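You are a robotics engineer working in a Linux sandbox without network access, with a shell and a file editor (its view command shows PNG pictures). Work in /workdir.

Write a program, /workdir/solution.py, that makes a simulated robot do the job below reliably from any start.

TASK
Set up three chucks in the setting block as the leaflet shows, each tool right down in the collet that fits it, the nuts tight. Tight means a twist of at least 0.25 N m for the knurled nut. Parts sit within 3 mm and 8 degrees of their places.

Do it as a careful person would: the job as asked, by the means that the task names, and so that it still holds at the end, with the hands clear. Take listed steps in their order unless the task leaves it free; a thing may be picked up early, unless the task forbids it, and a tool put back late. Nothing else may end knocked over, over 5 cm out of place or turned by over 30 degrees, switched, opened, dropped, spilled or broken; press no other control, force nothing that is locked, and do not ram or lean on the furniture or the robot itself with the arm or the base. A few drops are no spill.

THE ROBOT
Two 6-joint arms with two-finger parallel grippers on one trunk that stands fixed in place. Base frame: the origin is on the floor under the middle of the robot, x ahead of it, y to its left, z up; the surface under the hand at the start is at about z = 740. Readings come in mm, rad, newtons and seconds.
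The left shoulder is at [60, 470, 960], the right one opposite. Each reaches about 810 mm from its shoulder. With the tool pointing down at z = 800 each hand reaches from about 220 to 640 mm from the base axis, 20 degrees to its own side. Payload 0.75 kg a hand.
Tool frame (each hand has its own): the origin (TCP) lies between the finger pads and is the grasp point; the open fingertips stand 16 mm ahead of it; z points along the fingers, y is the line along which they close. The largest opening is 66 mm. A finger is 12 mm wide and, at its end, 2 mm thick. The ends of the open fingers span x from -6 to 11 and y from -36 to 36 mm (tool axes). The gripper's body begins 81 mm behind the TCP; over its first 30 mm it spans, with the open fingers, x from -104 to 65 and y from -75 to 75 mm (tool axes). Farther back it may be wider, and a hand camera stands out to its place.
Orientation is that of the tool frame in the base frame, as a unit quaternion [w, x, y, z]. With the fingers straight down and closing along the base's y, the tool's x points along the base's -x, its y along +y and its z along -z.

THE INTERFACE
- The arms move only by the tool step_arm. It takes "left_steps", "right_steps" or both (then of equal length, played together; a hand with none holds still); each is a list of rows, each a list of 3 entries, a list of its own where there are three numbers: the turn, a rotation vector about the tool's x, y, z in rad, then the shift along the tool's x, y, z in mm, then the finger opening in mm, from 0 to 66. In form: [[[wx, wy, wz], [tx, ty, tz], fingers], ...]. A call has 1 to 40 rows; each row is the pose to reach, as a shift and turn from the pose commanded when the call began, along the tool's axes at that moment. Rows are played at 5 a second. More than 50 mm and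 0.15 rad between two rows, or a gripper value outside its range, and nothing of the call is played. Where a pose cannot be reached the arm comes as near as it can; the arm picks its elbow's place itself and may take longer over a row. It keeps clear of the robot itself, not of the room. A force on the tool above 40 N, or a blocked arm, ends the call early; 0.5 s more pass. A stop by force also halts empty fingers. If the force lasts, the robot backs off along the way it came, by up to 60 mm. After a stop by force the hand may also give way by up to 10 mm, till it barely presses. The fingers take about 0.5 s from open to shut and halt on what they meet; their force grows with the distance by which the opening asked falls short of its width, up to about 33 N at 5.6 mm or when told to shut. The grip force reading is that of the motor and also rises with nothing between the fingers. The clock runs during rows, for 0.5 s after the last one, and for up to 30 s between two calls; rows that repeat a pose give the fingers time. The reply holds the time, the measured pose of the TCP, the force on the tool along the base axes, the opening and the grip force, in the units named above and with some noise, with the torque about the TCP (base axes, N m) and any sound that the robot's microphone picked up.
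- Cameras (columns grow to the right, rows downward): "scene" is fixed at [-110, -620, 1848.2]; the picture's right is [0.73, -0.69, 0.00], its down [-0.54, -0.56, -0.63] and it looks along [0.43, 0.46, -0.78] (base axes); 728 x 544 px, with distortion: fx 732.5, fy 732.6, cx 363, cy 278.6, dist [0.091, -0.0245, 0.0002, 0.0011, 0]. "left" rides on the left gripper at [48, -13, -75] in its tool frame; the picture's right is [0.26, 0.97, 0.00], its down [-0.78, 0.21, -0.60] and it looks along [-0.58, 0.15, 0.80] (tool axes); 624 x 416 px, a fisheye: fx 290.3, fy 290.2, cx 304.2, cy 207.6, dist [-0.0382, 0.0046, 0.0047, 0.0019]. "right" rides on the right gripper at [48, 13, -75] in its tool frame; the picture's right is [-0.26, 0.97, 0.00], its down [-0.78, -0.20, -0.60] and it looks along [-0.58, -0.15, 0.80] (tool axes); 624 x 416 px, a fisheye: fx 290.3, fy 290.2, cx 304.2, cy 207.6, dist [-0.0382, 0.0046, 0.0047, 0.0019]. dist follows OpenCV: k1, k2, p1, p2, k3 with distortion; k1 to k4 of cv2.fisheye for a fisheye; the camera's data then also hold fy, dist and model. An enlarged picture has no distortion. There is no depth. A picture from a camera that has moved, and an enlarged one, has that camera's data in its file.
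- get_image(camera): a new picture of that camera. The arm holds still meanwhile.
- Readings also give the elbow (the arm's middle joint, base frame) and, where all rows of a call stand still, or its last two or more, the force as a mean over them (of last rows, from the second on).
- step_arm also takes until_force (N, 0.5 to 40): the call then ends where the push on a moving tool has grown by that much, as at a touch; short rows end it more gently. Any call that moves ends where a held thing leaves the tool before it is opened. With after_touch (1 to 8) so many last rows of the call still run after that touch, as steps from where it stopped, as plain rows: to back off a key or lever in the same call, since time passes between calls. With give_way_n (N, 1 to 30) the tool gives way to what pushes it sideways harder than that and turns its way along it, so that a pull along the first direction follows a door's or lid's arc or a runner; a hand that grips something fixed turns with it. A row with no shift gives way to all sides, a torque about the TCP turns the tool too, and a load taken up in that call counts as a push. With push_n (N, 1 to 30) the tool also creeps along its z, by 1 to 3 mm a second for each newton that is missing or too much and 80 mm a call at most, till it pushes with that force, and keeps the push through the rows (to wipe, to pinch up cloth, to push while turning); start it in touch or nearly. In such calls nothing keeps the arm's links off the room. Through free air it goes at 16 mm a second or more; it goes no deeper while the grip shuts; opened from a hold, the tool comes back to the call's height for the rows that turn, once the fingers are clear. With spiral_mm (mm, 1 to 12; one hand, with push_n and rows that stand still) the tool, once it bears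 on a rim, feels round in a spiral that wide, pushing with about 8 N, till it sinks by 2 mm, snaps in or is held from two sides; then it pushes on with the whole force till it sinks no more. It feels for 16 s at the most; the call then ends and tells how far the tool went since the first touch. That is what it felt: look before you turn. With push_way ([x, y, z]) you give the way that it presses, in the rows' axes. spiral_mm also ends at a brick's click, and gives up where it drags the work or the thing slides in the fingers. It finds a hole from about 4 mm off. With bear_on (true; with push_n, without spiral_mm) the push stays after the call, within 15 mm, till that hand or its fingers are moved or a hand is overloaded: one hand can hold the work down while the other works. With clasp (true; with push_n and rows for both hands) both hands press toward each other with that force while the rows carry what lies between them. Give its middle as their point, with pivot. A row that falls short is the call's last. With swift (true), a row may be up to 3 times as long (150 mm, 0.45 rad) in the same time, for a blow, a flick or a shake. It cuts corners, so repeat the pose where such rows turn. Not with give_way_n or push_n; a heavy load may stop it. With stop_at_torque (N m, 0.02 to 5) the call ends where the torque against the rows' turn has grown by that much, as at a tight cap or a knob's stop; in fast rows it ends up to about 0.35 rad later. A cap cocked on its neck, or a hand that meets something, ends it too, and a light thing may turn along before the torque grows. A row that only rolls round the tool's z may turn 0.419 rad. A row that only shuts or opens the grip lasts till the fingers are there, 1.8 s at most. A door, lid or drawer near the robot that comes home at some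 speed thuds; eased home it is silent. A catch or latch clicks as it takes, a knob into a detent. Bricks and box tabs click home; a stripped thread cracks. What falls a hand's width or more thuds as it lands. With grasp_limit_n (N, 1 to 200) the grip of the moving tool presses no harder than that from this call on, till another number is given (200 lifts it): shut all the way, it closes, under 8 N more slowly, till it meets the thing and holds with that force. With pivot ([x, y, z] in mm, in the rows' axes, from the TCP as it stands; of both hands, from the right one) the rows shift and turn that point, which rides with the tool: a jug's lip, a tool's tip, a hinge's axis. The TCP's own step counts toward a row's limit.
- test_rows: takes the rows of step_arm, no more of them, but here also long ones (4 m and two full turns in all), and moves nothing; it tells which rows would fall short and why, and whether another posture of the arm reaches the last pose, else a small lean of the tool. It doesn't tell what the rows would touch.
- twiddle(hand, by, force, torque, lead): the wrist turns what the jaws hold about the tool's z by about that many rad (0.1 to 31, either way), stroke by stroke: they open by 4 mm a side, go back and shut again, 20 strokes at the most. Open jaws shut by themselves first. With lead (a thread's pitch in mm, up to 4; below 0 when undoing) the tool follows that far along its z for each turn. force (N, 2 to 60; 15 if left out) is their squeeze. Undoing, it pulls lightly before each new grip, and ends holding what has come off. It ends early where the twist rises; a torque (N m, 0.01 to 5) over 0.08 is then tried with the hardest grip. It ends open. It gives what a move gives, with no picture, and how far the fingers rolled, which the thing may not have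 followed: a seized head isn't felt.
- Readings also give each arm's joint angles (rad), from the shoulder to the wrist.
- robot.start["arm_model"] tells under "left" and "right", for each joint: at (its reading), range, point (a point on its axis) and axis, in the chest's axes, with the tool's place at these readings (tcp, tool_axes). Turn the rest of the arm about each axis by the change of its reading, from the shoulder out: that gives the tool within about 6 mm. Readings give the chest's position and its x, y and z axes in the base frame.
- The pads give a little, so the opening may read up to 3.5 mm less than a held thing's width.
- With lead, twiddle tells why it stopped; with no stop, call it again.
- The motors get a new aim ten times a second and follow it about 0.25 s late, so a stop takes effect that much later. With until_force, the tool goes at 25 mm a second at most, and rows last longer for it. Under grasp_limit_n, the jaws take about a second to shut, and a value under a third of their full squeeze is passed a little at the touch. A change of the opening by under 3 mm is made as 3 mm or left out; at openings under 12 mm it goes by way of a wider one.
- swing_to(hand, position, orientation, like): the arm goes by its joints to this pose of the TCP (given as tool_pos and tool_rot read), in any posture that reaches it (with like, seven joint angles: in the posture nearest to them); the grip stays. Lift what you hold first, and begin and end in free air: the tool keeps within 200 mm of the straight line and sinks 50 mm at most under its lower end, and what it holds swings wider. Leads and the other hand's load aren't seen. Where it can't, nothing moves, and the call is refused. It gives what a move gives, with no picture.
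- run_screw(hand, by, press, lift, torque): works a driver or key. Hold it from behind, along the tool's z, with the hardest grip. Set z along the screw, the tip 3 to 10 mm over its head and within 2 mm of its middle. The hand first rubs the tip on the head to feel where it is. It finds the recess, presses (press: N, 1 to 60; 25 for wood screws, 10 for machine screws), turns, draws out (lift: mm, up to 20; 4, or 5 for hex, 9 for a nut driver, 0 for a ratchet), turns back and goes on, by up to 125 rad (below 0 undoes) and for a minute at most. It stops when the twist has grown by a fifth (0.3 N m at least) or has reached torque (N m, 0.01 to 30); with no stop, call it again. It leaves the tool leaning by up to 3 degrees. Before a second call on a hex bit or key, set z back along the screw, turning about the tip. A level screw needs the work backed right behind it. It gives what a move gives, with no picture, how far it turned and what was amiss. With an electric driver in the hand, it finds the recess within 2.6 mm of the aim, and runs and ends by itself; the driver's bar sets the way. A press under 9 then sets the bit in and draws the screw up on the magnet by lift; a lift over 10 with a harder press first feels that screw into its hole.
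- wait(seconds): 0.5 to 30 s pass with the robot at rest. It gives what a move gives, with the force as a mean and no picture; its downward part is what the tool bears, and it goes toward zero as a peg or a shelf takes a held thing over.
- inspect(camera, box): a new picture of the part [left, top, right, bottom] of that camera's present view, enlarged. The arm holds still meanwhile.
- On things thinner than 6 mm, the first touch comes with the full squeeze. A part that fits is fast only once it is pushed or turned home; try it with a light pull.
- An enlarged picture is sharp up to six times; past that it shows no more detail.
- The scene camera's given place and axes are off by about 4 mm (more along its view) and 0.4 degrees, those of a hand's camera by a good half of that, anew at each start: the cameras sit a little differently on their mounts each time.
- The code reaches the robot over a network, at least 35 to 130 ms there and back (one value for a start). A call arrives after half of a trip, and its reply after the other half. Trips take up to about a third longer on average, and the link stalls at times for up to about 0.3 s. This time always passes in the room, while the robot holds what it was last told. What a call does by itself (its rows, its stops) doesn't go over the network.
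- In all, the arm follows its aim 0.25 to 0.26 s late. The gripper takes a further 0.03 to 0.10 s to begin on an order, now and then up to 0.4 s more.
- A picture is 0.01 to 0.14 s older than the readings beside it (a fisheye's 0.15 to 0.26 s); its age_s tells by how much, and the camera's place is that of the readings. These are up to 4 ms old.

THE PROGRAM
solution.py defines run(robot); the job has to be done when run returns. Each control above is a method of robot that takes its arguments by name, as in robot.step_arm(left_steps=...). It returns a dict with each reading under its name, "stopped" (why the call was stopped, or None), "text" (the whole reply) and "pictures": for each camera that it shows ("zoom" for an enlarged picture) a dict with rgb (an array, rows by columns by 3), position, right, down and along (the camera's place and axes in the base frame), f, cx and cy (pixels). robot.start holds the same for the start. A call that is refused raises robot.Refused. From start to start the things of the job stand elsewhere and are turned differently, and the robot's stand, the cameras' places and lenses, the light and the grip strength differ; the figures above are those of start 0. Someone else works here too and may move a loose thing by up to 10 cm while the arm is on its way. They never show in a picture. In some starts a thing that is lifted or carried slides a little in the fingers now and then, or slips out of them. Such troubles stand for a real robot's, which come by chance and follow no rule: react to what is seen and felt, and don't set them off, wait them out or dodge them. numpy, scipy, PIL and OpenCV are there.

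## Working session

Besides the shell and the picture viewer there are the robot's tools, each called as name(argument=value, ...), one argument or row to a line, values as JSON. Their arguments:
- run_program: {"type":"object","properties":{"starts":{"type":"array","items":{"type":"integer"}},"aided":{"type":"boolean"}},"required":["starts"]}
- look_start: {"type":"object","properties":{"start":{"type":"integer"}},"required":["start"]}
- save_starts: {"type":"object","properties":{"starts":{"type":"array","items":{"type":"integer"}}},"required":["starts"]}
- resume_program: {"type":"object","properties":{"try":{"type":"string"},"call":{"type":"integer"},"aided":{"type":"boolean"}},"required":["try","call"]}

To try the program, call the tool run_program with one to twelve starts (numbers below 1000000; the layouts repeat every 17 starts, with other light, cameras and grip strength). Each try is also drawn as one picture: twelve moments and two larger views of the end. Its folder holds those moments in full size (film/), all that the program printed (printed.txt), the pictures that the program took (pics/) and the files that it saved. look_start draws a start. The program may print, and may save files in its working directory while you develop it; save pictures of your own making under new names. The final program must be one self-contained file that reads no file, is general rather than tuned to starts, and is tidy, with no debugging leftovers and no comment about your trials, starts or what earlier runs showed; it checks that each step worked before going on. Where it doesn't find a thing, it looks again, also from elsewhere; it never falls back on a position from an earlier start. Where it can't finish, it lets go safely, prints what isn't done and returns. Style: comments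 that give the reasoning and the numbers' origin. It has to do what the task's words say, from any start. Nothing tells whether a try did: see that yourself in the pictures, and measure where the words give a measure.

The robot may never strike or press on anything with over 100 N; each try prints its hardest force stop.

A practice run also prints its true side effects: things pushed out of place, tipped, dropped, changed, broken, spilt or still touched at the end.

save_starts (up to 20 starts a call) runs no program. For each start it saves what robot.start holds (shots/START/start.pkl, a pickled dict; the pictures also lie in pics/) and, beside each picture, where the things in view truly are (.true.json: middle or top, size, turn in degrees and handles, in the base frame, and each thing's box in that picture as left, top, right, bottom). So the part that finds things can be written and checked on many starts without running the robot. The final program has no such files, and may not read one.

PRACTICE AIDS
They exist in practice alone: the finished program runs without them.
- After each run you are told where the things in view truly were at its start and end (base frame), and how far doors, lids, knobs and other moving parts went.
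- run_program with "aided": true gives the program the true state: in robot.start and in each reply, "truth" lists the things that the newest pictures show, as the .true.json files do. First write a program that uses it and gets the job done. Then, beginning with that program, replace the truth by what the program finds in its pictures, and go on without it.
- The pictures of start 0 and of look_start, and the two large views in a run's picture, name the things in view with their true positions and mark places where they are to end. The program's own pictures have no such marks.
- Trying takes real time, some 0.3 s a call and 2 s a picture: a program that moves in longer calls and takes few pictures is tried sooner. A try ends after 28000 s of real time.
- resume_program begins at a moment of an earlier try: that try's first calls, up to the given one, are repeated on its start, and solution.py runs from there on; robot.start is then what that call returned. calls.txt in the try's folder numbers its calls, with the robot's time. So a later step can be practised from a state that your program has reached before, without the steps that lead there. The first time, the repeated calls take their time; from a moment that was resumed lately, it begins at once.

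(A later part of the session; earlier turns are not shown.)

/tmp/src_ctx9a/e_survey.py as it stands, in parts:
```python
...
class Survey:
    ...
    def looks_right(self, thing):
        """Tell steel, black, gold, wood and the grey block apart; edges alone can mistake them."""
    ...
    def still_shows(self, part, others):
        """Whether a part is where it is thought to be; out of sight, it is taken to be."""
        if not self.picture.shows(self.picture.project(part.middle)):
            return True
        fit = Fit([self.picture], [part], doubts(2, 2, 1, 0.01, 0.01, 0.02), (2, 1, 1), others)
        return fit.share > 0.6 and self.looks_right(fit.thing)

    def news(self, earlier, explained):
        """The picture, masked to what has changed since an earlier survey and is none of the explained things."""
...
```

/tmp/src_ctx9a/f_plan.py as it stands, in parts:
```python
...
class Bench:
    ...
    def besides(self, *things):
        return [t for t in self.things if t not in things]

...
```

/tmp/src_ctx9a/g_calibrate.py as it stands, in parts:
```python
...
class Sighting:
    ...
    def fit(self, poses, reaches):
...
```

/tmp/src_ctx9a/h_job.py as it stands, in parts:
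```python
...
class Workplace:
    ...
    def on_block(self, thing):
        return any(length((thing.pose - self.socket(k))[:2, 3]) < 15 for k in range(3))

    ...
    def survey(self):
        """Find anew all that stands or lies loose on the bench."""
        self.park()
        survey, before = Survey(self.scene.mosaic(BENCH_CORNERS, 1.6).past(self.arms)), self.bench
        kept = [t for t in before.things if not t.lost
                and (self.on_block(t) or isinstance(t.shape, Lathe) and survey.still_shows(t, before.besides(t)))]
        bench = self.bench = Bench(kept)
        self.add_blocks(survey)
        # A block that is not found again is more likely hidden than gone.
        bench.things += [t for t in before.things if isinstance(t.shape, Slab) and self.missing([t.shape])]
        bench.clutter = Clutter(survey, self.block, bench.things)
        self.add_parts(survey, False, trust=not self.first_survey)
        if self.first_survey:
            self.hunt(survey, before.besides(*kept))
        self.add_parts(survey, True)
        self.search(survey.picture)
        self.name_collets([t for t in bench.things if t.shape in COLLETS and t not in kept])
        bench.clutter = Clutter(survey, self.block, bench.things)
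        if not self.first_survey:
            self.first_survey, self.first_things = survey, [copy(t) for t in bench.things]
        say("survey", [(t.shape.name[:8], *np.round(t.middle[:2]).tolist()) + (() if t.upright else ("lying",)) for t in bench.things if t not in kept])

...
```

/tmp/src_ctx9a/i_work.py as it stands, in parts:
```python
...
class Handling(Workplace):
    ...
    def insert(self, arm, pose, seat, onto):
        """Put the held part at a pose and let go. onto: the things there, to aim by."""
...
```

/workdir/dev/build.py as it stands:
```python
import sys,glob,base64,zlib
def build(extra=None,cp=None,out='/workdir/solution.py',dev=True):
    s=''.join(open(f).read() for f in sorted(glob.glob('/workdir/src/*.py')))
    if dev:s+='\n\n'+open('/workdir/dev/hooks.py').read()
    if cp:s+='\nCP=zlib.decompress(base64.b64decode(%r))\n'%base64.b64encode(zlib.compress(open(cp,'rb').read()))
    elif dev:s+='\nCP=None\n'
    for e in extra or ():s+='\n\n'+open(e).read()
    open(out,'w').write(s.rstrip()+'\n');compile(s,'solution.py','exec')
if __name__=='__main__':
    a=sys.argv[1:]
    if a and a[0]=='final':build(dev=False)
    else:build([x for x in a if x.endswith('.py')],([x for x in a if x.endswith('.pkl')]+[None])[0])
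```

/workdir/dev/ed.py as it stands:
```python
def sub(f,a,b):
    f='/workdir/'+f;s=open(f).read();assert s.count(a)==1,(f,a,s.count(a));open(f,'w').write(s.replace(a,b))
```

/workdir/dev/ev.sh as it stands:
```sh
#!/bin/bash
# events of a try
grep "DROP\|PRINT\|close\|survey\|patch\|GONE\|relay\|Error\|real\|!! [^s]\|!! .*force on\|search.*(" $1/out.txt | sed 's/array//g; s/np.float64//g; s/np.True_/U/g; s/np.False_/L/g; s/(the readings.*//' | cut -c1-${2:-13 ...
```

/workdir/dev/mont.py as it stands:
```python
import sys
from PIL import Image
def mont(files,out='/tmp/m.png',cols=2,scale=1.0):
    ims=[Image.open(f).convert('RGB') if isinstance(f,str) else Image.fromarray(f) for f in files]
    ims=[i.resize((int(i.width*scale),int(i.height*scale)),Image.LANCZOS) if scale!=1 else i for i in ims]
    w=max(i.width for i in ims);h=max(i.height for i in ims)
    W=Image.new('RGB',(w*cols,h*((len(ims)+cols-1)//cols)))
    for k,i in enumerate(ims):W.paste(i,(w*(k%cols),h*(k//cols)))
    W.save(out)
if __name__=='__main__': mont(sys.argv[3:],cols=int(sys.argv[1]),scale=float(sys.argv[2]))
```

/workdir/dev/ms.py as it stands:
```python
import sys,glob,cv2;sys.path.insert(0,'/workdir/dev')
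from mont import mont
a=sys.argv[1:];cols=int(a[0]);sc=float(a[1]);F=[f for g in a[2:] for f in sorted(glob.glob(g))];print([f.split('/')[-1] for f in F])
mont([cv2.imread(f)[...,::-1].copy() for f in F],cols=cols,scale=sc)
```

```bash
cd /workdir; for s in 47 48; do echo == $s; dev/ev.sh runs/038_start$s 170 | head -70; done
```

```text
== 47
[51 153] close chuck body [581.65 266.65 774.83] 0 95 117
[54 164] close chuck body [622.53 -50.16 771.87] 0 102 125
[57 176] close large collet [401.82  57.73 759.07] 0 56 93
[59 178] close large collet [323.06  16.37 758.93] 0 62 94
[61 182] survey [('tool blo', 544.0, -239.0), ('chuck bl', 531.0, 175.0), ('edge fin', 544.0, -239.0), ('reamer', 489.0, -227.0), ('test bar', 598.0, -252.0), ('knurled '
[151 295] DROP chuck body [411.69 126.92 792.63]
[153 297] PRINT T2: the chuck body slipped out of the fingers
[161 326] close chuck body [416.12 125.77 774.09] 0 79 101
[163 330] close large collet [401.72  58.18 759.73] 0 61 93
[165 332] close large collet [322.08  17.5  759.23] 0 64 93
[165 332] survey [('tool blo', 544.0, -239.0), ('chuck bl', 531.0, 175.0), ('chuck bo', 416.0, 126.0), ('large co', 402.0, 58.0), ('medium c', 322.0, 18.0)]
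[275 480] DROP medium collet [347.    18.65 786.19]
[277 483] PRINT T2: the medium collet slipped out of the fingers
[285 508] close medium collet [401.64  57.63 759.27] 0 57 92
[285 508] patch [515. 111. 765.] 0.3255602
[287 512] close small collet [521.46  86.6  754.19] 38 20 65
[289 516] close small collet [484.79 179.51 838.59] 93 28 65
[289 516] patch [525.  33. 765.] 0.09312224
[292 524] close large collet [508.56  91.97 831.44] 85 24 66
[294 529] close medium collet [514.07  75.64 813.11] 27 48 90
[294 529] patch [525. -35. 765.] 0.09282674
[297 542] close medium collet [510.67  15.55 831.2 ] 18 44 95
[299 546] close small collet [508.51  32.12 832.98] 143 38 76
[299 546] patch [573.  67. 765.] 0.09282674
[302 559] close small collet [554.34  78.04 789.16] 74 19 53
[305 565] close large collet [554.88 105.44 817.72] 104 39 83
[305 565] patch [ 525. -107.  765.] 0.0700142
[308 579] close small collet [ 511.75 -111.12  757.6 ] 149 20 46
[310 583] close small collet [505.25 -31.15 836.45] 151 32 67
[310 583] patch [603. 223. 765.] 0.04126218
[313 598] close medium collet [608.89 222.48 760.63] 39 17 92
[315 603] close medium collet [565.24 261.96 826.64] 96 29 83
[359 753] close small collet [692.41 291.53 754.71] 82 14 69
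[361 757] close small collet [698.03 305.7  755.64] 82 16 70
[391 878] close small collet [404.63 304.03 754.7 ] 82 11 69
[394 885] close small collet [401.66 305.48 754.55] 82 16 76
[407 932] close large collet [ 580.48 -421.05  754.48] 81 14 91
[409 937] close medium collet [ 579.25 -429.67  754.7 ] 81 14 84
[409 937] survey [('tool blo', 544.0, -239.0), ('chuck bl', 531.0, 175.0), ('large co', 402.0, 58.0)]
[416 962] close large collet [401.9   57.72 759.74] 0 62 92
[416 962] patch [515. 111. 765.] 0.3266732
[418 966] close small collet [512.28  90.17 757.22] 132 21 70
[421 973] close medium collet [467.08 193.38 837.07] 67 42 94
[421 973] patch [525.  31. 765.] 0.09344859
[423 980] close small collet [511.64  80.69 825.78] 94 27 68
[425 986] close large collet [514.57  72.8  818.92] 19 50 94
[425 986] patch [525. -35. 765.] 0.093169846
[428 999] close medium collet [508.96  26.33 838.47] 57 42 96
[430 1004] close small collet [510.71  27.03 828.96] 132 30 67
[430 1004] patch [573.  67. 765.] 0.093169846
[433 1017] close large collet [545.41  87.84 806.22] 49 30 75
[436 1023] close small collet [560.02 103.64 816.14] 104 30 92
[436 1023] patch [ 525. -105.  765.] 0.06837583
[439 1037] close small collet [ 512.62 -111.01  755.29] 151 17 43
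[441 1042] close large collet [504.3  -29.24 838.48] 49 44 95
[452 1087] close small collet [540.58  22.61 800.46] 0 13 92
[454 1092] close small collet [546.64  23.91 799.64] 0 14 63
[490 1204] close small collet [691.16 291.56 754.7 ] 82 13 68
[492 1208] close small collet [697.94 306.56 754.42] 82 14 70
[522 1321] close small collet [405.13 303.89 754.54] 81 11 69
[525 1328] close small collet [401.48 305.13 754.41] 81 20 76
[538 1368] close small collet [ 580.58 -417.63  754.73] 80 13 88
[540 1373] close small collet [ 578.52 -423.68  754.07] 80 12 88
[540 1373] survey [('tool blo', 544.0, -239.0), ('chuck bl', 531.0, 175.0), ('large co', 402.0, 58.0)]
[540 1373] PRINT Giving up: no medium collet is in sight
[541 1380] PRINT Not done - T1: edge finder, knurled nut, tightening; T2: medium collet, reamer, knurled nut, tightening; T3: large collet, test bar, knurled nut, tighten
[541 1380] real 1165.0913100242615
== 48
[51 142] close medium collet [337.33  37.21 759.7 ] 0 57 92
[54 152] close medium collet [281.69 -32.86 758.92] 0 56 93
[57 161] close large collet [395.92   9.3  760.34] 0 75 99
[57 161] survey [('tool blo', 528.0, -298.0), ('chuck bl', 485.0, 83.0), ('edge fin', 528.0, -298.0), ('reamer', 475.0, -310.0), ('test bar', 582.0, -287.0), ('knurled ',
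[108 237] DROP chuck body [ 584.87 -118.17  779.48]
[110 239] PRINT T2: the chuck body slipped out of the fingers
[118 271] close chuck body [ 584.45 -118.16  772.49] 0 83 113
[121 284] close medium collet [337.16  37.32 759.7 ] 0 58 91
[124 293] close medium collet [281.87 -32.79 758.96] 0 54 92
[126 298] close large collet [279.17 -35.18 761.15] 0 73 96
[126 298] survey [('tool blo', 528.0, -298.0), ('chuck bl', 485.0, 83.0), ('chuck bo', 584.0, -118.0), ('small co', 337.0, 37.0), ('medium c', 279.0, -35.0)]
[178 364] DROP chuck body [ 504.29 -181.79  818.87]
[180 366] PRINT T3: the chuck body slipped out of the fingers
[196 409] close knurled nut [318.51 -99.51 752.68] 0 38 44
[199 421] close medium collet [336.99  37.63 759.78] 0 57 91
[202 430] close large collet [281.85 -32.74 758.35] 0 56 95
[204 434] close large collet [279.29 -35.13 761.11] 0 74 96
[204 434] patch [ 349. -139.  765.] 0.61624193
[207 447] close chuck body [ 350.61 -128.86  759.41] 89 79 116
[207 447] survey [('tool blo', 528.0, -298.0), ('chuck bl', 485.0, 83.0), ('knurled ', 319.0, -100.0), ('small co', 337.0, 38.0), ('medium c', 279.0, -35.0), ('chuck bo',
[219 468] relay 16.399061345267786 [ 395.51 -158.76  751.8 ] -14.41367445800714 74.0
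[248 508] relay 0.4821450763040759 [ 390. -130.  740.] 160.0 0.0
[310 593] DROP small collet [422.21  12.56 828.67]
[312 595] PRINT T1: the small collet slipped out of the fingers
[320 622] close large collet [281.72 -33.06 759.03] 0 54 94
[322 626] close large collet [279.4  -35.   760.75] 0 74 96
[325 636] close large collet [390.28   7.19 760.21] 0 75 99
[327 641] close small collet [649.46 287.73 760.69] 0 32 93
[329 644] close large collet [662.24 284.8  760.6 ] 0 34 95
[329 644] patch [453.  39. 765.] 0.4843014
[332 651] close large collet [456.84  32.92 759.74] 161 41 73
[334 656] close medium collet [460.4   44.23 745.73] 48 23 47
[334 656] patch [305. -61. 765.] 0.15321968
[337 668] close medium collet [289.91 -52.31 818.85] 47 21 91
[339 674] close small collet [316.68 -83.76 749.45] 142 7 18
[339 674] patch [371.  25. 765.] 0.15321968
[342 687] close small collet [389.88  22.01 746.21] 159 26 55
[344 692] close small collet [356.75  31.27 813.97] 105 24 67
[344 692] patch [515.  -7. 765.] 0.15321968
[347 705] close small collet [526.44 -28.59 749.96] 133 0 0
[351 713] close small collet [472.43  -2.17 825.81] 30 22 69
[351 713] patch [ 445. -167.  765.] 0.15321968
[353 720] close small collet [ 463.11 -165.56  766.79] 135 20 51
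[355 724] close small collet [ 462.9 -178.2  753. ] 123 24 54
[355 724] patch [481. -61. 765.] 0.10873706
[358 732] close large collet [467.8  -59.67 839.47] 10 33 93
[360 737] close medium collet [469.98 -44.17 817.25] 29 43 92
[398 847] close large collet [ 275.4  -341.14  760.06] 0 31 80
[401 853] close large collet [ 275.17 -339.06  760.57] 0 26 77
[406 871] close small collet [645.83 208.37 754.33] 79 18 82
[409 878] close small collet [659.38 220.06 754.17] 79 19 78
[419 911] close small collet [461.32  31.88 754.22] 81 34 71
[421 915] close small collet [462.99  41.83 754.21] 82 16 43
[443 994] close medium collet [644.08 181.82 755.61] 80 11 92
[445 998] close small collet [637.52 175.92 755.94] 81 11 93
[455 1036] close small collet [461.18  43.2  755.12] 80 25 44
[457 1040] close small collet [462.18  37.85 755.11] 81 28 48
[457 1040] survey [('tool blo', 528.0, -298.0), ('chuck bl', 485.0, 83.0), ('medium c', 279.0, -35.0), ('large co', 390.0, 7.0)]
[464 1063] close large collet [281.73 -32.91 759.11] 0 56 94
[466 1068] close large collet [279.47 -34.81 760.74] 0 74 96
[466 1068] patch [451.  39. 765.] 0.485639
[469 1080] close small collet [460.98  25.98 747.24] 95 45 88
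[471 1085] close medium collet [441.13  35.62 785.9 ] 122 31 73
[471 1085] patch [301. -63. 765.] 0.15173908
[474 1098] close small collet [289.84 -52.48 816.98] 47 19 90
[476 1103] close small collet [319.15 -82.58 746.7 ] 113 6 22
[476 1103] patch [367.  25. 765.] 0.15173908
[479 1117] close small collet [389.12  23.81 746.74] 152 23 61
[482 1123] close small collet [358.1   32.89 815.91] 100 31 68
[482 1123] patch [ 443. -169.  765.] 0.15173908
```

```bash
cd /workdir; for d in runs/0{2,3}*; do if ! grep -q DROP $d/out.txt 2>/dev/null; then n=$(grep -c . $d/printed.txt 2>/dev/null); echo "$d: $(grep -v '^$' $d/printed.txt 2>/dev/null| grep -i 'slip\|slid\|All three\|Not done\|Giving' | cut -c1-60 | tr '\n' '|' | cut -c1-250)"; fi; done
```

```text
runs/020_start17: 
runs/020_start21: 
runs/021_start21: 
runs/022_start21: 
runs/023_start21: 
runs/024_start19: 
runs/024_start21: 
runs/025_start21: 
runs/025_start24: 
runs/026_start21: 
runs/027_start21: 
runs/028_start21: 
runs/029_start21: 
runs/029_start29: 
runs/029_start30: 
runs/030_start21: Giving up: the chuck body could not be fitted|Not done - T1: chuck body, small collet, edge finder, knurle|
runs/030_start31: Giving up: the chuck body could not be fitted|Not done - T1: chuck body, small collet, edge finder, knurle|
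runs/030_start32: Giving up: the chuck body could not be fitted|Not done - T1: chuck body, small collet, edge finder, knurle|
runs/030_start33: Giving up: the chuck body could not be fitted|Not done - T1: chuck body, small collet, edge finder, knurle|
runs/031_start21: T2: the reamer has slid in the fingers|
runs/031_start31: T3: the chuck body slipped out of the fingers|Giving up: the chuck body could not be fitted|Not done - T1: small collet, edge finder, knurled nut, tight|
runs/031_start32: 
runs/031_start33: 
runs/032_start34: Giving up: the large collet could not be fitted|Not done - T1: edge finder, knurled nut, tightening; T2: rea|
runs/032_start35: Giving up: the setting block is not in sight|Not done - T1: chuck body, small collet, edge finder, knurle|
runs/032_start36: T1: the chuck body slipped out of the fingers|All three chucks are set up and tight.|
runs/032_start40: All three chucks are set up and tight.|
runs/033_start35: 
runs/034_start34: All three chucks are set up and tight.|
runs/034_start35: All three chucks are set up and tight.|
runs/034_start41: Giving up: the medium collet could not be fitted|Not done - T1: edge finder, knurled nut, tightening; T2: med|
runs/034_start42: All three chucks are set up and tight.|
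runs/035_start0: 
runs/035_start23: 
runs/035_start41: 
runs/035_start7: 
runs/036_start0: 
runs/036_start23: 
runs/036_start7: 
```

View /workdir/runs/038_start45/film.png

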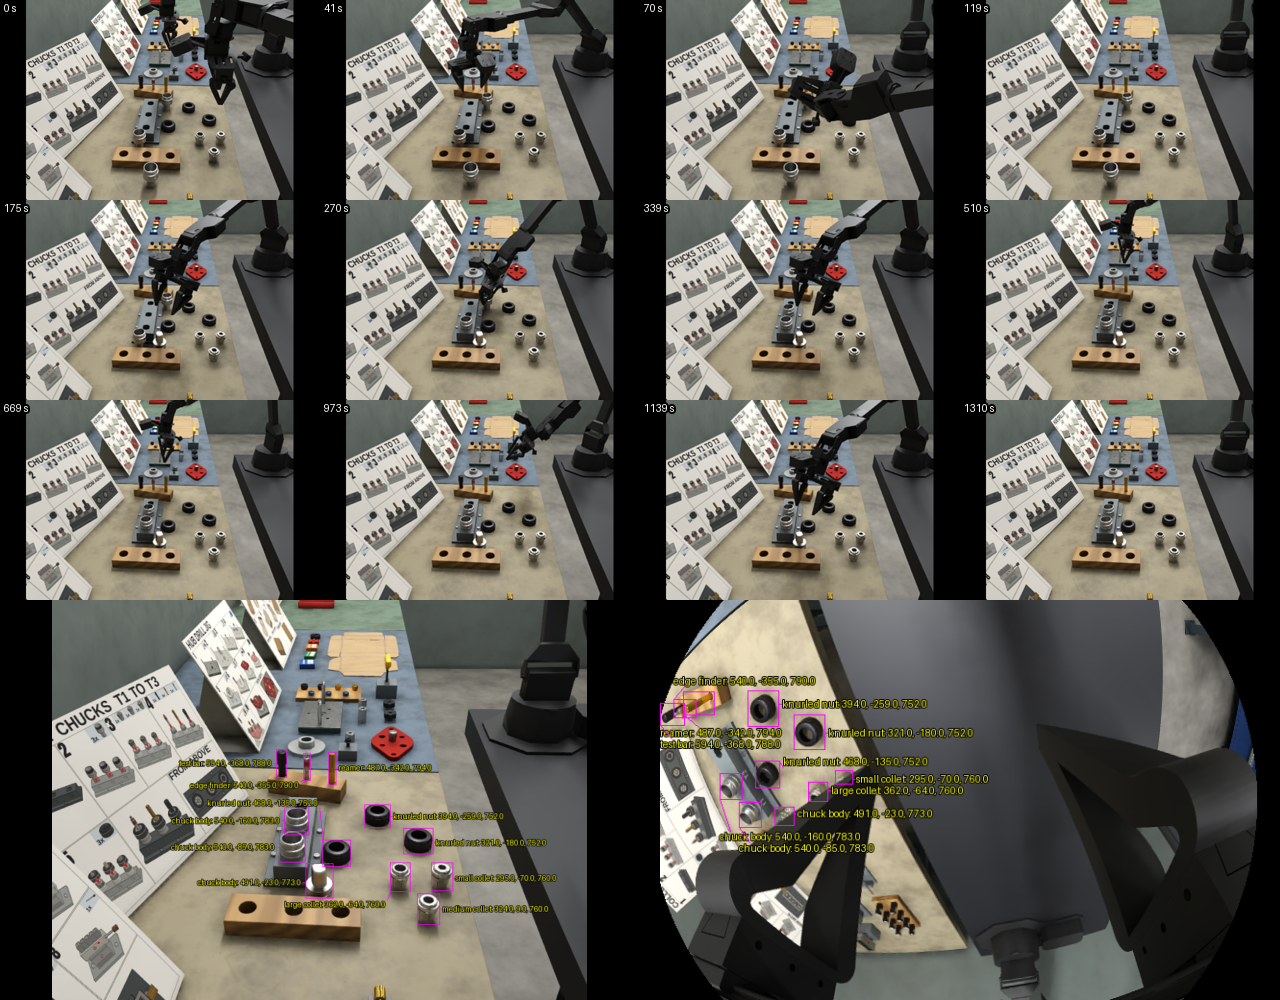

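```bash
cd /workdir; for d in runs/031_start31 runs/032_start36 runs/038_start46 runs/038_start45 runs/031_start21 runs/037_start45; do echo == $d; grep -n -B9 "PRINT.*\(slipped\|slid\)" $d/out.txt | cut -c1-210 | grep -v "lower" | tail -32; done 2>&1 | head -150
```

```text
== runs/031_start31
100-[165 287] locate chuck body [-0.77  0.01  0.84] 99 115
101-[165 287] yaw 0 0.183 0.151
102-[167 289] locate chuck body [-0.12  0.42  0.15] 97 108
103-[167 289] yaw -3 0.197 0.135
104-[168 291] gap 41.7 31.3
105-[169 291] in hand chuck body True [ 0.35 -0.08  0.   -0.07 -0.2   0.01] [ 0.85  1.16  0.44 -0.04 -0.04 -0.01] 36/98 86/94
106-[171 293] in hand chuck body False [-0.08  0.01  0.14 -0.   -0.03  0.21] [-0.15 -0.02  0.15 -0.05  0.03  0.24] 84/94 84/94
107-[171 293] turn cost 0.1360135809462062
108-[173 298] !! stopped in row 12 (right hand): the held thing left the tool; the commanded pose is now the measured one None
109:[173 298] PRINT T3: the chuck body slipped out of the fingers
== runs/032_start36
7-[58 158] locate chuck body [-0.11  0.13  0.03] 110 124
8-[58 158] yaw 0 0.149 0.121
9-[60 160] locate chuck body [-0.07  0.07 -0.03] 106 114
10-[60 160] yaw 0 0.201 0.146
11-[61 162] gap 41.3 25.1
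12-[62 162] in hand chuck body True [-0.5  1.  -0.3  0.3  0.1 -0. ] 71/105 [-0.4  1.  -0.4  0.2 -0.1  0.2] 91/104 [-0.4  1.  -0.4  0.2 -0.1  0.2] 91/104
13-[64 164] in hand chuck body False [ 0.1 -0.  -0.1 -0.  -0.   0. ] 86/104 [ 0.1 -0.1 -0.2 -0.1  0.1 -0.1] 88/104 [ 0.1 -0.1 -0.2 -0.1  0.1 -0.1] 88/104
14-[64 164] turn cost 0.29706237021703774
15-[65 166] !! stopped in row 3 (left hand): the held thing left the tool; the commanded pose is now the measured one None
16:[65 166] PRINT T1: the chuck body slipped out of the fingers
== runs/038_start46
51-[103 198] locate chuck body [ 0.01 -0.04  0.08] 97 113
52-[103 198] yaw -3 0.151 0.077
53-[105 200] locate chuck body [0.17 0.02 0.02] 102 110
54-[105 200] yaw 0 0.191 0.126
55-[106 202] gap 41.4 33.2
56-[107 202] in hand chuck body True [-0.3  0.6  0.1 -0.3  0.  -0.1] 92/100 [-0.3  0.6  0.1 -0.3  0.  -0.1] 94/100 [-0.3  0.6  0.1 -0.3  0.  -0.1] 94/100
57-[109 203] in hand chuck body False [-0. -0. -0. -0.  0.  0.] 86/100 [-0. -0. -0. -0.  0.  0.] 86/100 [-0. -0. -0. -0.  0.  0.] 86/100
58-[109 203] turn cost 0.034361398821615
59-[111 207] DROP chuck body [511.97 -74.22 844.58]
60:[113 210] PRINT T2: the chuck body slipped out of the fingers
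--
109-[188 449] locate chuck body [-0.62 -1.59 -0.79] 97 111
110-[188 449] yaw 0 0.135 0.067
111-[190 451] locate chuck body [0.31 0.25 0.24] 100 109
112-[190 451] yaw 0 0.175 0.086
113-[191 453] gap 41.4 32.4
114-[192 453] in hand chuck body True [-1.  -0.1 -0.  -0.2  0.1 -0.1] 74/99 [-0.8 -0.1 -0.3 -0.2 -0.1 -0.1] 91/100 [-0.8 -0.1 -0.3 -0.2 -0.1 -0.1] 91/100
115-[194 455] in hand chuck body False [ 0.  -0.  -0.  -0.   0.  -0.1] 86/101 [ 0.  -0.  -0.  -0.   0.  -0.1] 86/101 [ 0.  -0.  -0.  -0.   0.  -0.1] 86/101
116-[194 455] turn cost 0.11364925039286952
117-[196 458] DROP chuck body [463.41 -65.   807.16]
118:[198 460] PRINT T2: the chuck body slipped out of the fingers
--
124-[211 500] yaw -27 0.291 0.231
125-[211 500] grasp chuck body [457.01  15.44 759.13] left cost 8.3 tilt 50
126-[213 503] locate chuck body [-0.1   0.12 -0.33] 96 121
127-[213 503] yaw 0 0.330 0.241
128-[215 505] locate chuck body [-0.33 -0.06  0.42] 101 108
129-[215 505] yaw 0 0.263 0.200
130-[216 507] gap 41.1 33.0
131-[217 507] in hand chuck body True [ 0.4  0.8  0.5 -0.2 -0.1 -0. ] 90/101 [ 0.5  0.8  0.5 -0.2 -0.1 -0. ] 90/100 [ 0.5  0.8  0.5 -0.2 -0.1 -0. ] 90/100
132-[218 508] !! stopped in row 5 (left hand): the held thing left the tool; the commanded pose is now the measured one None
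133:[218 508] PRINT T2: the chuck body slipped out of the fingers
== runs/038_start45
4-[50 124] locate chuck body [ 2.2  -0.62 -1.53] 91 104
5-[50 124] yaw -12 0.118 0.115
6-[52 127] locate chuck body [ 0.2  -0.26  0.23] 91 109
7-[52 127] yaw -6 0.297 0.237
8-[53 129] gap 41.3 22.3
9-[54 129] in hand chuck body True [ 1.  -0.9 -0.5 -0.   0.  -0.2] 83/100 [ 1.  -0.9 -0.5 -0.   0.  -0.2] 83/100 [ 1.  -0.9 -0.5 -0.   0.  -0.2] 83/100
10-[56 131] in hand chuck body False [ 0.2 -0.  -0.   0.  -0.2 -0.3] 84/100 [ 0.2 -0.  -0.   0.  -0.2 -0.3] 84/100 [ 0.2 -0.  -0.   0.  -0.2 -0.3] 84/100
11-[56 131] turn cost 3.0002553644808785
12-[58 135] DROP chuck body [528.13  34.59 817.36]
13:[60 138] PRINT T1: the chuck body slipped out of the fingers
--
222-[337 1026] grasp chuck body [499.79 -25.25 771.33] left cost 13.2 tilt 150
223-[341 1039] locate chuck body [-0.37  1.91 -1.28] 47 62
224-[341 1039] yaw -18 0.498 0.448
225-[344 1043] locate chuck body [0.71 0.04 1.18] 39 53
226-[344 1043] yaw -9 0.373 0.331
227-[345 1045]   reach [ 0.71  0.52 -1.  ]
228-[346 1046] gap 40.6 22.2
229-[347 1046] in hand chuck body True [-0.1  0.2  0.2 -0.  -0.1  0.3] 31/57 [-0.4  1.   0.3  0.1  0.1 -0.3] 49/50 [-0.4  1.   0.3  0.1  0.1 -0.3] 49/50
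230-[348 1048] DROP chuck body [497.78 -23.53 844.21]
231:[350 1050] PRINT T3: the chuck body slipped out of the fingers
== runs/031_start21
272-[364 542] align [-0.05  0.22 -0.58 -0.02 -0.02  0.21] 209 287
273-[364 542] SEATED reamer [ 0.31 -0.19  9.94 -0.07 -0.21 -0.  ] 19 28
274-[364 542] PRINT T2: the reamer is not home
275-[365 542] grasp reamer [492.94  -4.68 846.94] right cost 0.3 tilt 35
276-[367 544] locate reamer [ 0.24  0.08 -0.37] 15 27
277-[369 546] locate reamer [2.63 2.79 0.55] 12 27
278-[370 547] gap 13.0 21.7
279-[371 547] in hand reamer True [ 0.    0.01  0.    0.   -0.    0.  ] [ 2.43 -0.46  0.02  0.97  0.03 -0.  ] 2/13 13/14
280-[373 549] in hand reamer False [-0.63 -0.1  -0.03 -0.03  0.41 -0.  ] [  1.    -0.32 -12.25  -0.28   0.2    0.  ] 27/34 33/33
281:[373 549] PRINT T2: the reamer has slid in the fingers
== runs/037_start45
259-[323 457] locate medium collet [ 0.22 -0.19  0.12] 68 91
260-[323 457] bore 6.15 6.5 0.8048944758037457
261-[325 459] locate medium collet [ 0.51  0.03 -0.99] 72 89
262-[326 461] gap 31.2 21.7
263-[327 461] in hand medium collet True [-0.  -0.4  0.2 -0.1 -0.1 -0. ] 54/78 [ 0.9 -1.1 -0.3 -0.2 -0.3 -0. ] 62/77 [ 0.9 -1.1 -0.3 -0.2 -0.3 -0. ] 62/77
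264-[329 462] in hand medium collet False [ 0.1 -0.   0.1 -0.  -0.1 -0. ] 62/79 [ 0.4 -0.1 -0.4  0.   0.1 -0. ] 65/81 [ 0.4 -0.1 -0.4  0.   0.1 -0. ] 65/81
265-[329 462] turn cost 0.0002564426697825287
266-[331 466] in hand medium collet False [ 0.  -0.  -0.1  0.  -0.  -0. ] 62/80 [ 0.  -0.  -0.1  0.  -0.  -0. ] 62/79 [ 0.2 -0.  -0.4 -0.   0.1  0. ] 63/81
267-[332 468] DROP medium collet [ 549.27 -160.48  826.48]
268:[334 470] PRINT T2: the medium collet slipped out of the fingers
--
299-[368 508] grasp edge finder [ 549.01 -351.95  790.  ] right cost 0.2 tilt 30
300-[371 516] locate edge finder [-0.95 -3.9   0.61] 65 66
301-[373 518] locate edge finder [-0.34 -0.42 -0.66] 65 68
302-[374 520] gap 11.7 21.9
303-[375 520] in hand edge finder True [ 0.  -1.  -0.1 -0.3  0.   0. ] 19/20 [ 0.1 -1.  -0.1 -0.2 -0.   0. ] 20/20 [ 0.1 -1.  -0.1 -0.2 -0.   0. ] 20/20
304-[377 522] in hand edge finder False [-0.2  0.  -0.1 -0.   0.2 -0. ] 28/39 [ 1.2 -0.4 -0.5 -0.5 -0.5 -0. ] 37/39 [ 1.5 -0.5 -0.9 -0.5 -0.2 -0. ] 37/39
305-[377 522] turn cost 0.02197770557812483
306-[380 528] in hand edge finder False [-0.1  0.1 -0.3  0.   0.1 -0. ] 39/39 [-0.1  0.1 -0.3  0.   0.1 -0. ] 39/39 [-0.1  0.1 -0.3  0.   0.1 -0. ] 39/39
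307-[381 529] DROP edge finder [548.59 -84.69 842.04]
308:[383 532] PRINT T1: the edge finder slipped out of the fingers
```

```bash
cd /workdir; ls runs/038_start46/s2[2-5]*close* runs/038_start48/s3[3]*close* runs/038_start48/s4[12]*close* runs/038_start48/s45*close*; cat dev/P.py dev/S.py dev/tsur.py dev/lg.py; python3 dev/ms.py 3 0.8 runs/038_start46/s235_close.jpg runs/038_start46/s237_close.jpg runs/038_start46/s252_close.jpg runs/038_start48/s332_close.jpg runs/038_start48/s334_close.jpg runs/038_start48/s419_close.jpg runs/038_start48/s455_close.jpg runs/038_start48/s457_close.jpg runs/038_start48/s469_close.jpg
```

```text
runs/038_start46/s229_close.jpg
runs/038_start46/s232_close.jpg
runs/038_start46/s235_close.jpg
runs/038_start46/s237_close.jpg
runs/038_start46/s240_close.jpg
runs/038_start46/s243_close.jpg
runs/038_start46/s246_close.jpg
runs/038_start46/s248_close.jpg
runs/038_start46/s250_close.jpg
runs/038_start46/s252_close.jpg
runs/038_start46/s255_close.jpg
runs/038_start46/s257_close.jpg
runs/038_start46/s259_close.jpg
runs/038_start48/s332_close.jpg
runs/038_start48/s334_close.jpg
runs/038_start48/s337_close.jpg
runs/038_start48/s339_close.jpg
runs/038_start48/s419_close.jpg
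runs/038_start48/s421_close.jpg
runs/038_start48/s455_close.jpg
runs/038_start48/s457_close.jpg
from S import *
def pics(d,cond=lambda r:True):
    """logged pictures of a run as (record, Picture)"""
    P=[r for r in pickle.load(open(d+'/log.pkl','rb'))['pics']];F={}
    for f in glob.glob(d+'/pics/*.json'):
        if 'true' in f:continue
        c=json.load(open(f));F.setdefault((round(c['cx'],1),round(c['cy'],1)),[]).append(f)
    for r in P:
        if not cond(r):continue
        for f in F.get(r['key'][:2],[]):
            rgb=cv2.imread(f.replace('.json','.png'))[...,::-1].copy()
            if int(rgb[::16,::16].sum())==r['key'][2]:
                c=json.load(open(f));c['rgb']=rgb;hand=r['cam']!='scene'
                th=[Thing(SHAPES[n],T) for n,T,h in r['things'] if n in SHAPES];r['held']=([t for t,x in zip(th,r['things']) if x[2]]+[None])[0];r['T']=th;r['file']=f
                yield r,Picture(c,r['pose'],[Thing(Gripper(r['gap']),r['tool'])] if hand else [],1.1 if hand and c.get('model')!='fisheye' else .7);break
import sys,glob,json,pickle,time
sys.path.insert(0,'/workdir/dev')
exec(compile(''.join(open(f).read() for f in sorted(glob.glob('/workdir/src/*.py')))+open('/workdir/dev/hooks.py').read(),'src','exec'))
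from mont import mont
def loadpic(path,pose=None):
    c=json.load(open(path.replace('.png','.json')));c['rgb']=cv2.imread(path)[...,::-1].copy()
    return Picture(c,stated_camera(c) if pose is None else pose)
def draw(pic,E,good=None,s=1,im=None,gamma=.8):
    if im is None:im=cv2.resize((255*(pic.rgb/255.)**gamma).astype(np.uint8),None,fx=s,fy=s,interpolation=cv2.INTER_CUBIC)
    for i,u in enumerate(pic.project(E)):
        if np.abs(u).max()<3000:cv2.polylines(im,[(((u[1:4]+.5)*s-.5)*16).astype(np.int32)],False,(0,255,0) if good is None or good[i] else (255,0,0),1,cv2.LINE_AA,4)
    return im
def drawfit(pic,f,s=1,im=None):return draw(pic,apply(f.move@inverse(f.last_move),f.edges[0]),f.found,s,im)
def crop(im,u,w,h):
    u=np.int32(u);return cv2.getRectSubPix(im,(w,h),(float(u[0]),float(u[1])))
def loadcp(f):return restore(open(f,'rb').read())
def truths(s):
    T={}
    for f in glob.glob('/workdir/shots/%d/pics/*.true.json'%(s%17)):
        for t in json.load(open(f))['things']:T[(t['name'],tuple(t['centre']))]=t
    return list(T.values())
SHAPES={s.name:s for s in [BODY,NUT,BLOCK,TOOL_BLOCK,CHUCK_BLOCK]+COLLETS+TOOLS}
# offline survey test over saved mosaics
from P import *
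def mosaic_of(d):
    fs=sorted(glob.glob(d+'/pics/*zoom.json'));w=loadpic(d+'/pics/000_scene.png');J=[json.load(open(f)) for f in fs]
    T=[(f,j) for f,j in zip(fs,J) if length(np.array(j['position'])-w.eye)<1]
    groups=[]
    for f,j in T:
        n=int(f.split('/')[-1][:3])
        if groups and abs(groups[-1][-1][1]/j['f']-1)<.04 and n==groups[-1][-1][2]+1:groups[-1].append((f,j['f'],n))
        else:groups.append([(f,j['f'],n)])
    g=[g for g in groups if g[0][1]<3.9*w.focal[0]];g=max(g,key=len)
    return stitched([loadpic(f.replace('.json','.png')) for f,_,_ in g],w),w
def check(known,s):
    T=[t for t in truths(s) if t['name'] in SHAPES];msg=''
    for t in T:
        kind=lambda n:n.split()[-1] if 'collet' in n else n
        d=min([length(k.middle[:2]-t['centre'][:2]) for k in known if k and kind(k.shape.name)==kind(t['name'])]+[999])
        if d>22:msg+=' MISS %s %s'%(t['name'],t['centre'][:2])
    return msg
def mosaics_of(d):
    fs=sorted(glob.glob(d+'/pics/*zoom.json'),key=lambda f:int(f.split('/')[-1].split('_')[0]));w=loadpic(d+'/pics/000_scene.png');J=[json.load(open(f)) for f in fs]
    T=[(f,j) for f,j in zip(fs,J) if length(np.array(j['position'])-w.eye)<1];groups=[]
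    for f,j in T:
        n=int(f.split('/')[-1].split('_')[0])
        if groups and abs(groups[-1][-1][1]/j['f']-1)<.04 and n==groups[-1][-1][2]+1:groups[-1].append((f,j['f'],n))
        else:groups.append([(f,j['f'],n)])
    pose=[r['pose'] for r in pickle.load(open(d+'/log.pkl','rb'))['pics'] if r['cam']=='scene'][-1];w.pose=pose
    G=[g for g in groups if g[0][1]<4.9*w.focal[0] and len(g)>=3];k=max(len(g) for g in G)
    return [(g[0][2],stitched([loadpic(f.replace('.json','.png'),pose) for f,_,_ in g],w)) for g in G if len(g)==k]
import sys;sys.path.insert(0,'/workdir/dev')
from S import *
L=pickle.load(open(sys.argv[1]+'/log.pkl','rb'))['log'];a=[int(x) for x in sys.argv[2:]]
for r in L:
    if any(x<=r['n']<=y for x,y in zip(a[::2],a[1::2])):
        T=forward(r['side'],r['read']+r['err'][:6]);print(r['n'],'%.1f'%r['t'],r['side'][0],T[:3,3],'gap',r['gap'],'F',r['F'],'T',r['T'],'lag',np.round((r['read']-r['aim']-r['lag'])*1e3),r['stop'] or '')
['s235_close.jpg', 's237_close.jpg', 's252_close.jpg', 's332_close.jpg', 's334_close.jpg', 's419_close.jpg', 's455_close.jpg', 's457_close.jpg', 's469_close.jpg']
```

View /tmp/m.png

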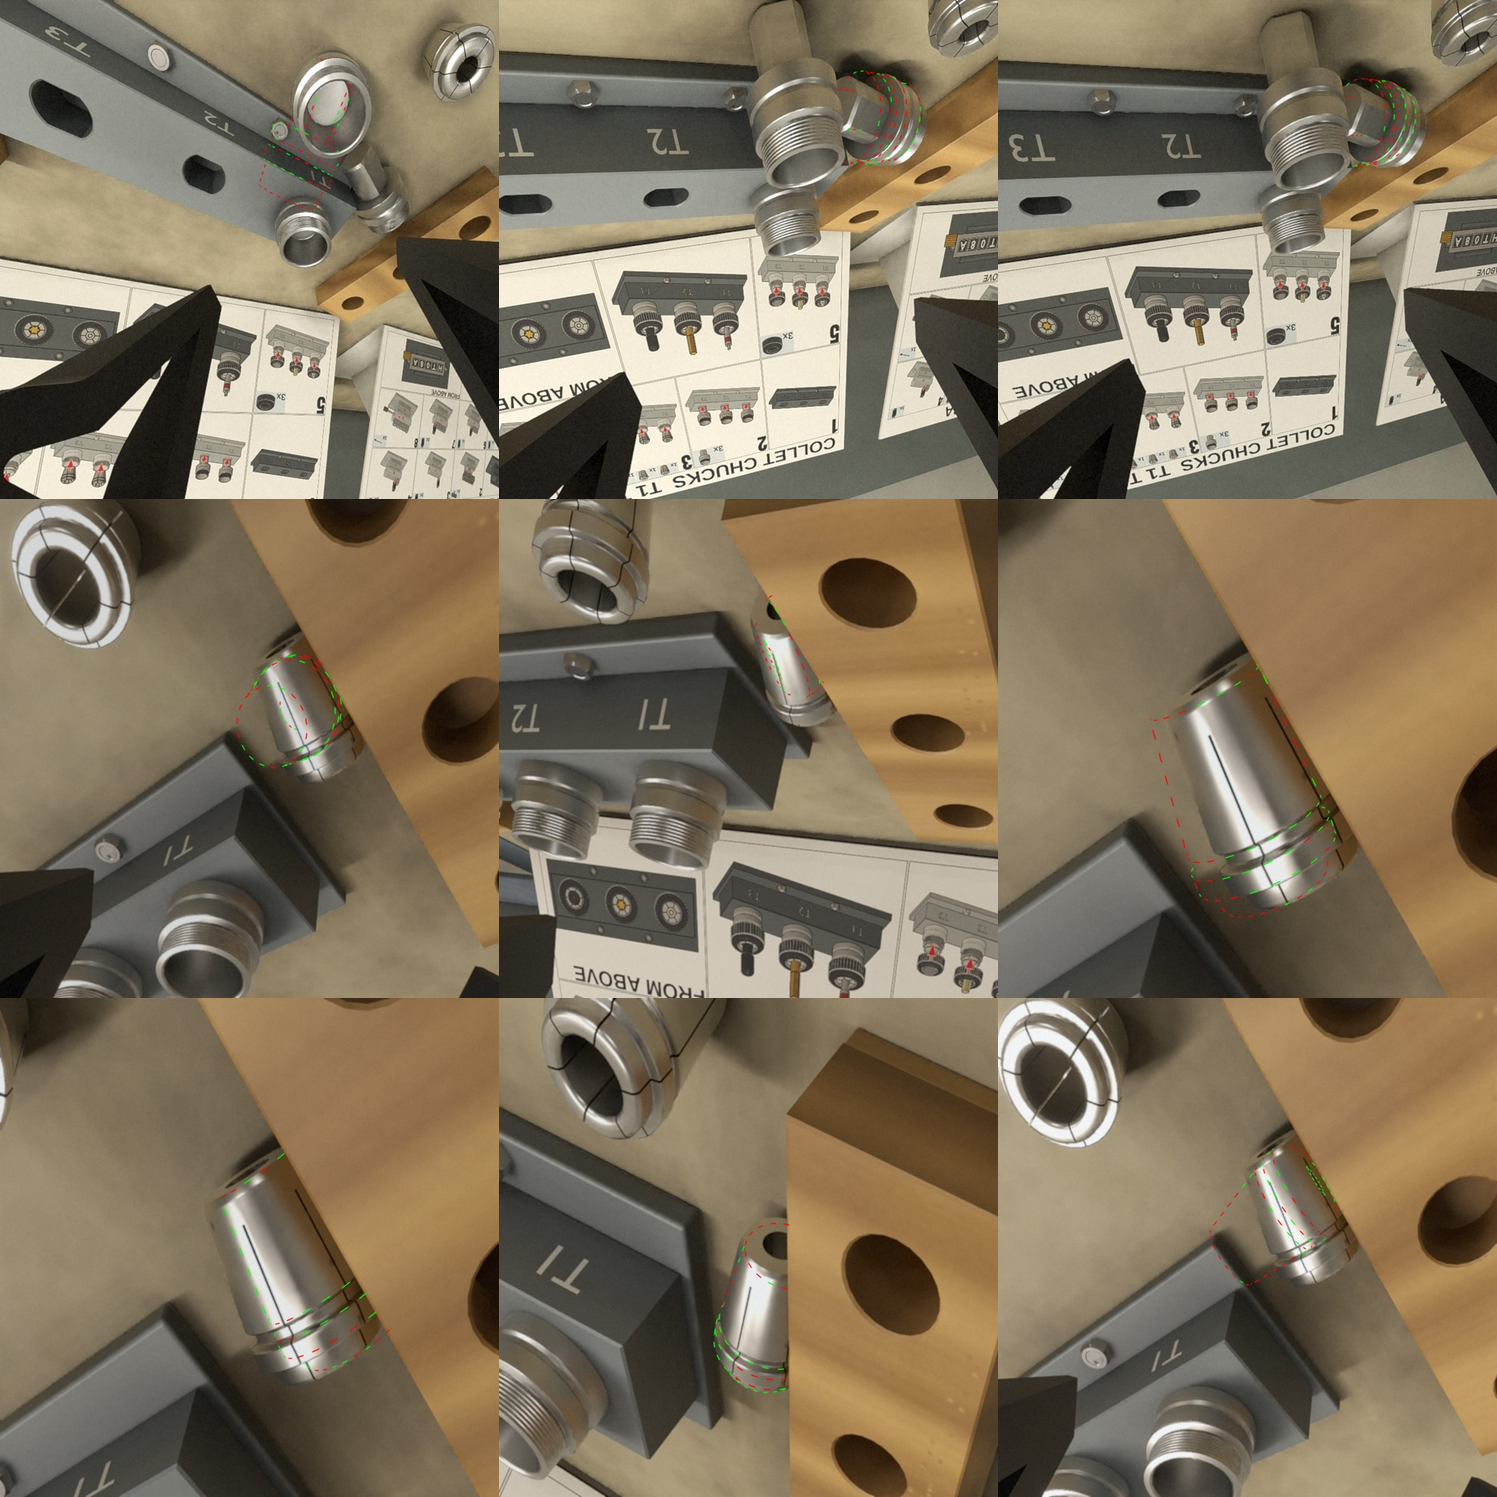

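```bash
cd /workdir; cat dev/ed.py; cat > /tmp/e12.py <<'EOF'
import sys;sys.path.insert(0,'/workdir/dev')
from ed import sub
sub('/workdir/src/h_job.py','''                and (self.on_block(t) or isinstance(t.shape, Lathe) and survey.still_shows(t, before.besides(t)))]''','''                and (self.on_block(t) or survey.still_shows(t, before.besides(t)))]''')
sub('/workdir/src/e_survey.py','''        """Whether a part is where it is thought to be; out of sight, it is taken to be."""''','''        """Whether a thing is where it is thought to be; out of sight, it is taken to be."""''')
sub('/workdir/src/e_survey.py','''        return fit.share > 0.6 and self.looks_right(fit.thing)

    def news''','''        return fit.share > (0.5 if isinstance(part.shape, Slab) else 0.6) and self.looks_right(fit.thing)

    def news''')
EOF
python3 /tmp/e12.py; python3 dev/build.py
```

```text
def sub(f,a,b):
    f='/workdir/'+f;s=open(f).read();assert s.count(a)==1,(f,a,s.count(a));open(f,'w').write(s.replace(a,b))
Traceback (most recent call last):
  File "/tmp/e12.py", line 3, in <module>
    sub('/workdir/src/h_job.py','''                and (self.on_block(t) or isinstance(t.shape, Lathe) and survey.still_shows(t, before.besides(t)))]''','''                and (self.on_block(t) or survey.still_shows(t, before.besides(t)))]''')
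    ~~~^^^^^^^^^^^^^^^^^^^^^^^^^^^^^^^^^^^^^^^^^^^^^^^^^^^^^^^^^^^^^^^^^^^^^^^^^^^^^^^^^^^^^^^^^^^^^^^^^^^^^^^^^^^^^^^^^^^^^^^^^^^^^^^^^^^^^^^^^^^^^^^^^^^^^^^^^^^^^^^^^^^^^^^^^^^^^^^^^^^^^^^^^^^^^^^^^^^^^^^^^^^^^^^^^^^^^^^^^^^^^^^^^^^^^^^^^^^^
  File "/workdir/dev/ed.py", line 2, in sub
    f='/workdir/'+f;s=open(f).read();assert s.count(a)==1,(f,a,s.count(a));open(f,'w').write(s.replace(a,b))
                      ~~~~^^^
FileNotFoundError: [Errno 2] No such file or directory: '/workdir//workdir/src/h_job.py'
```

```bash
cd /workdir; sed -i "s#/workdir/src#src#" /tmp/e12.py; python3 /tmp/e12.py; python3 dev/build.py
```

```text
(no output)
```

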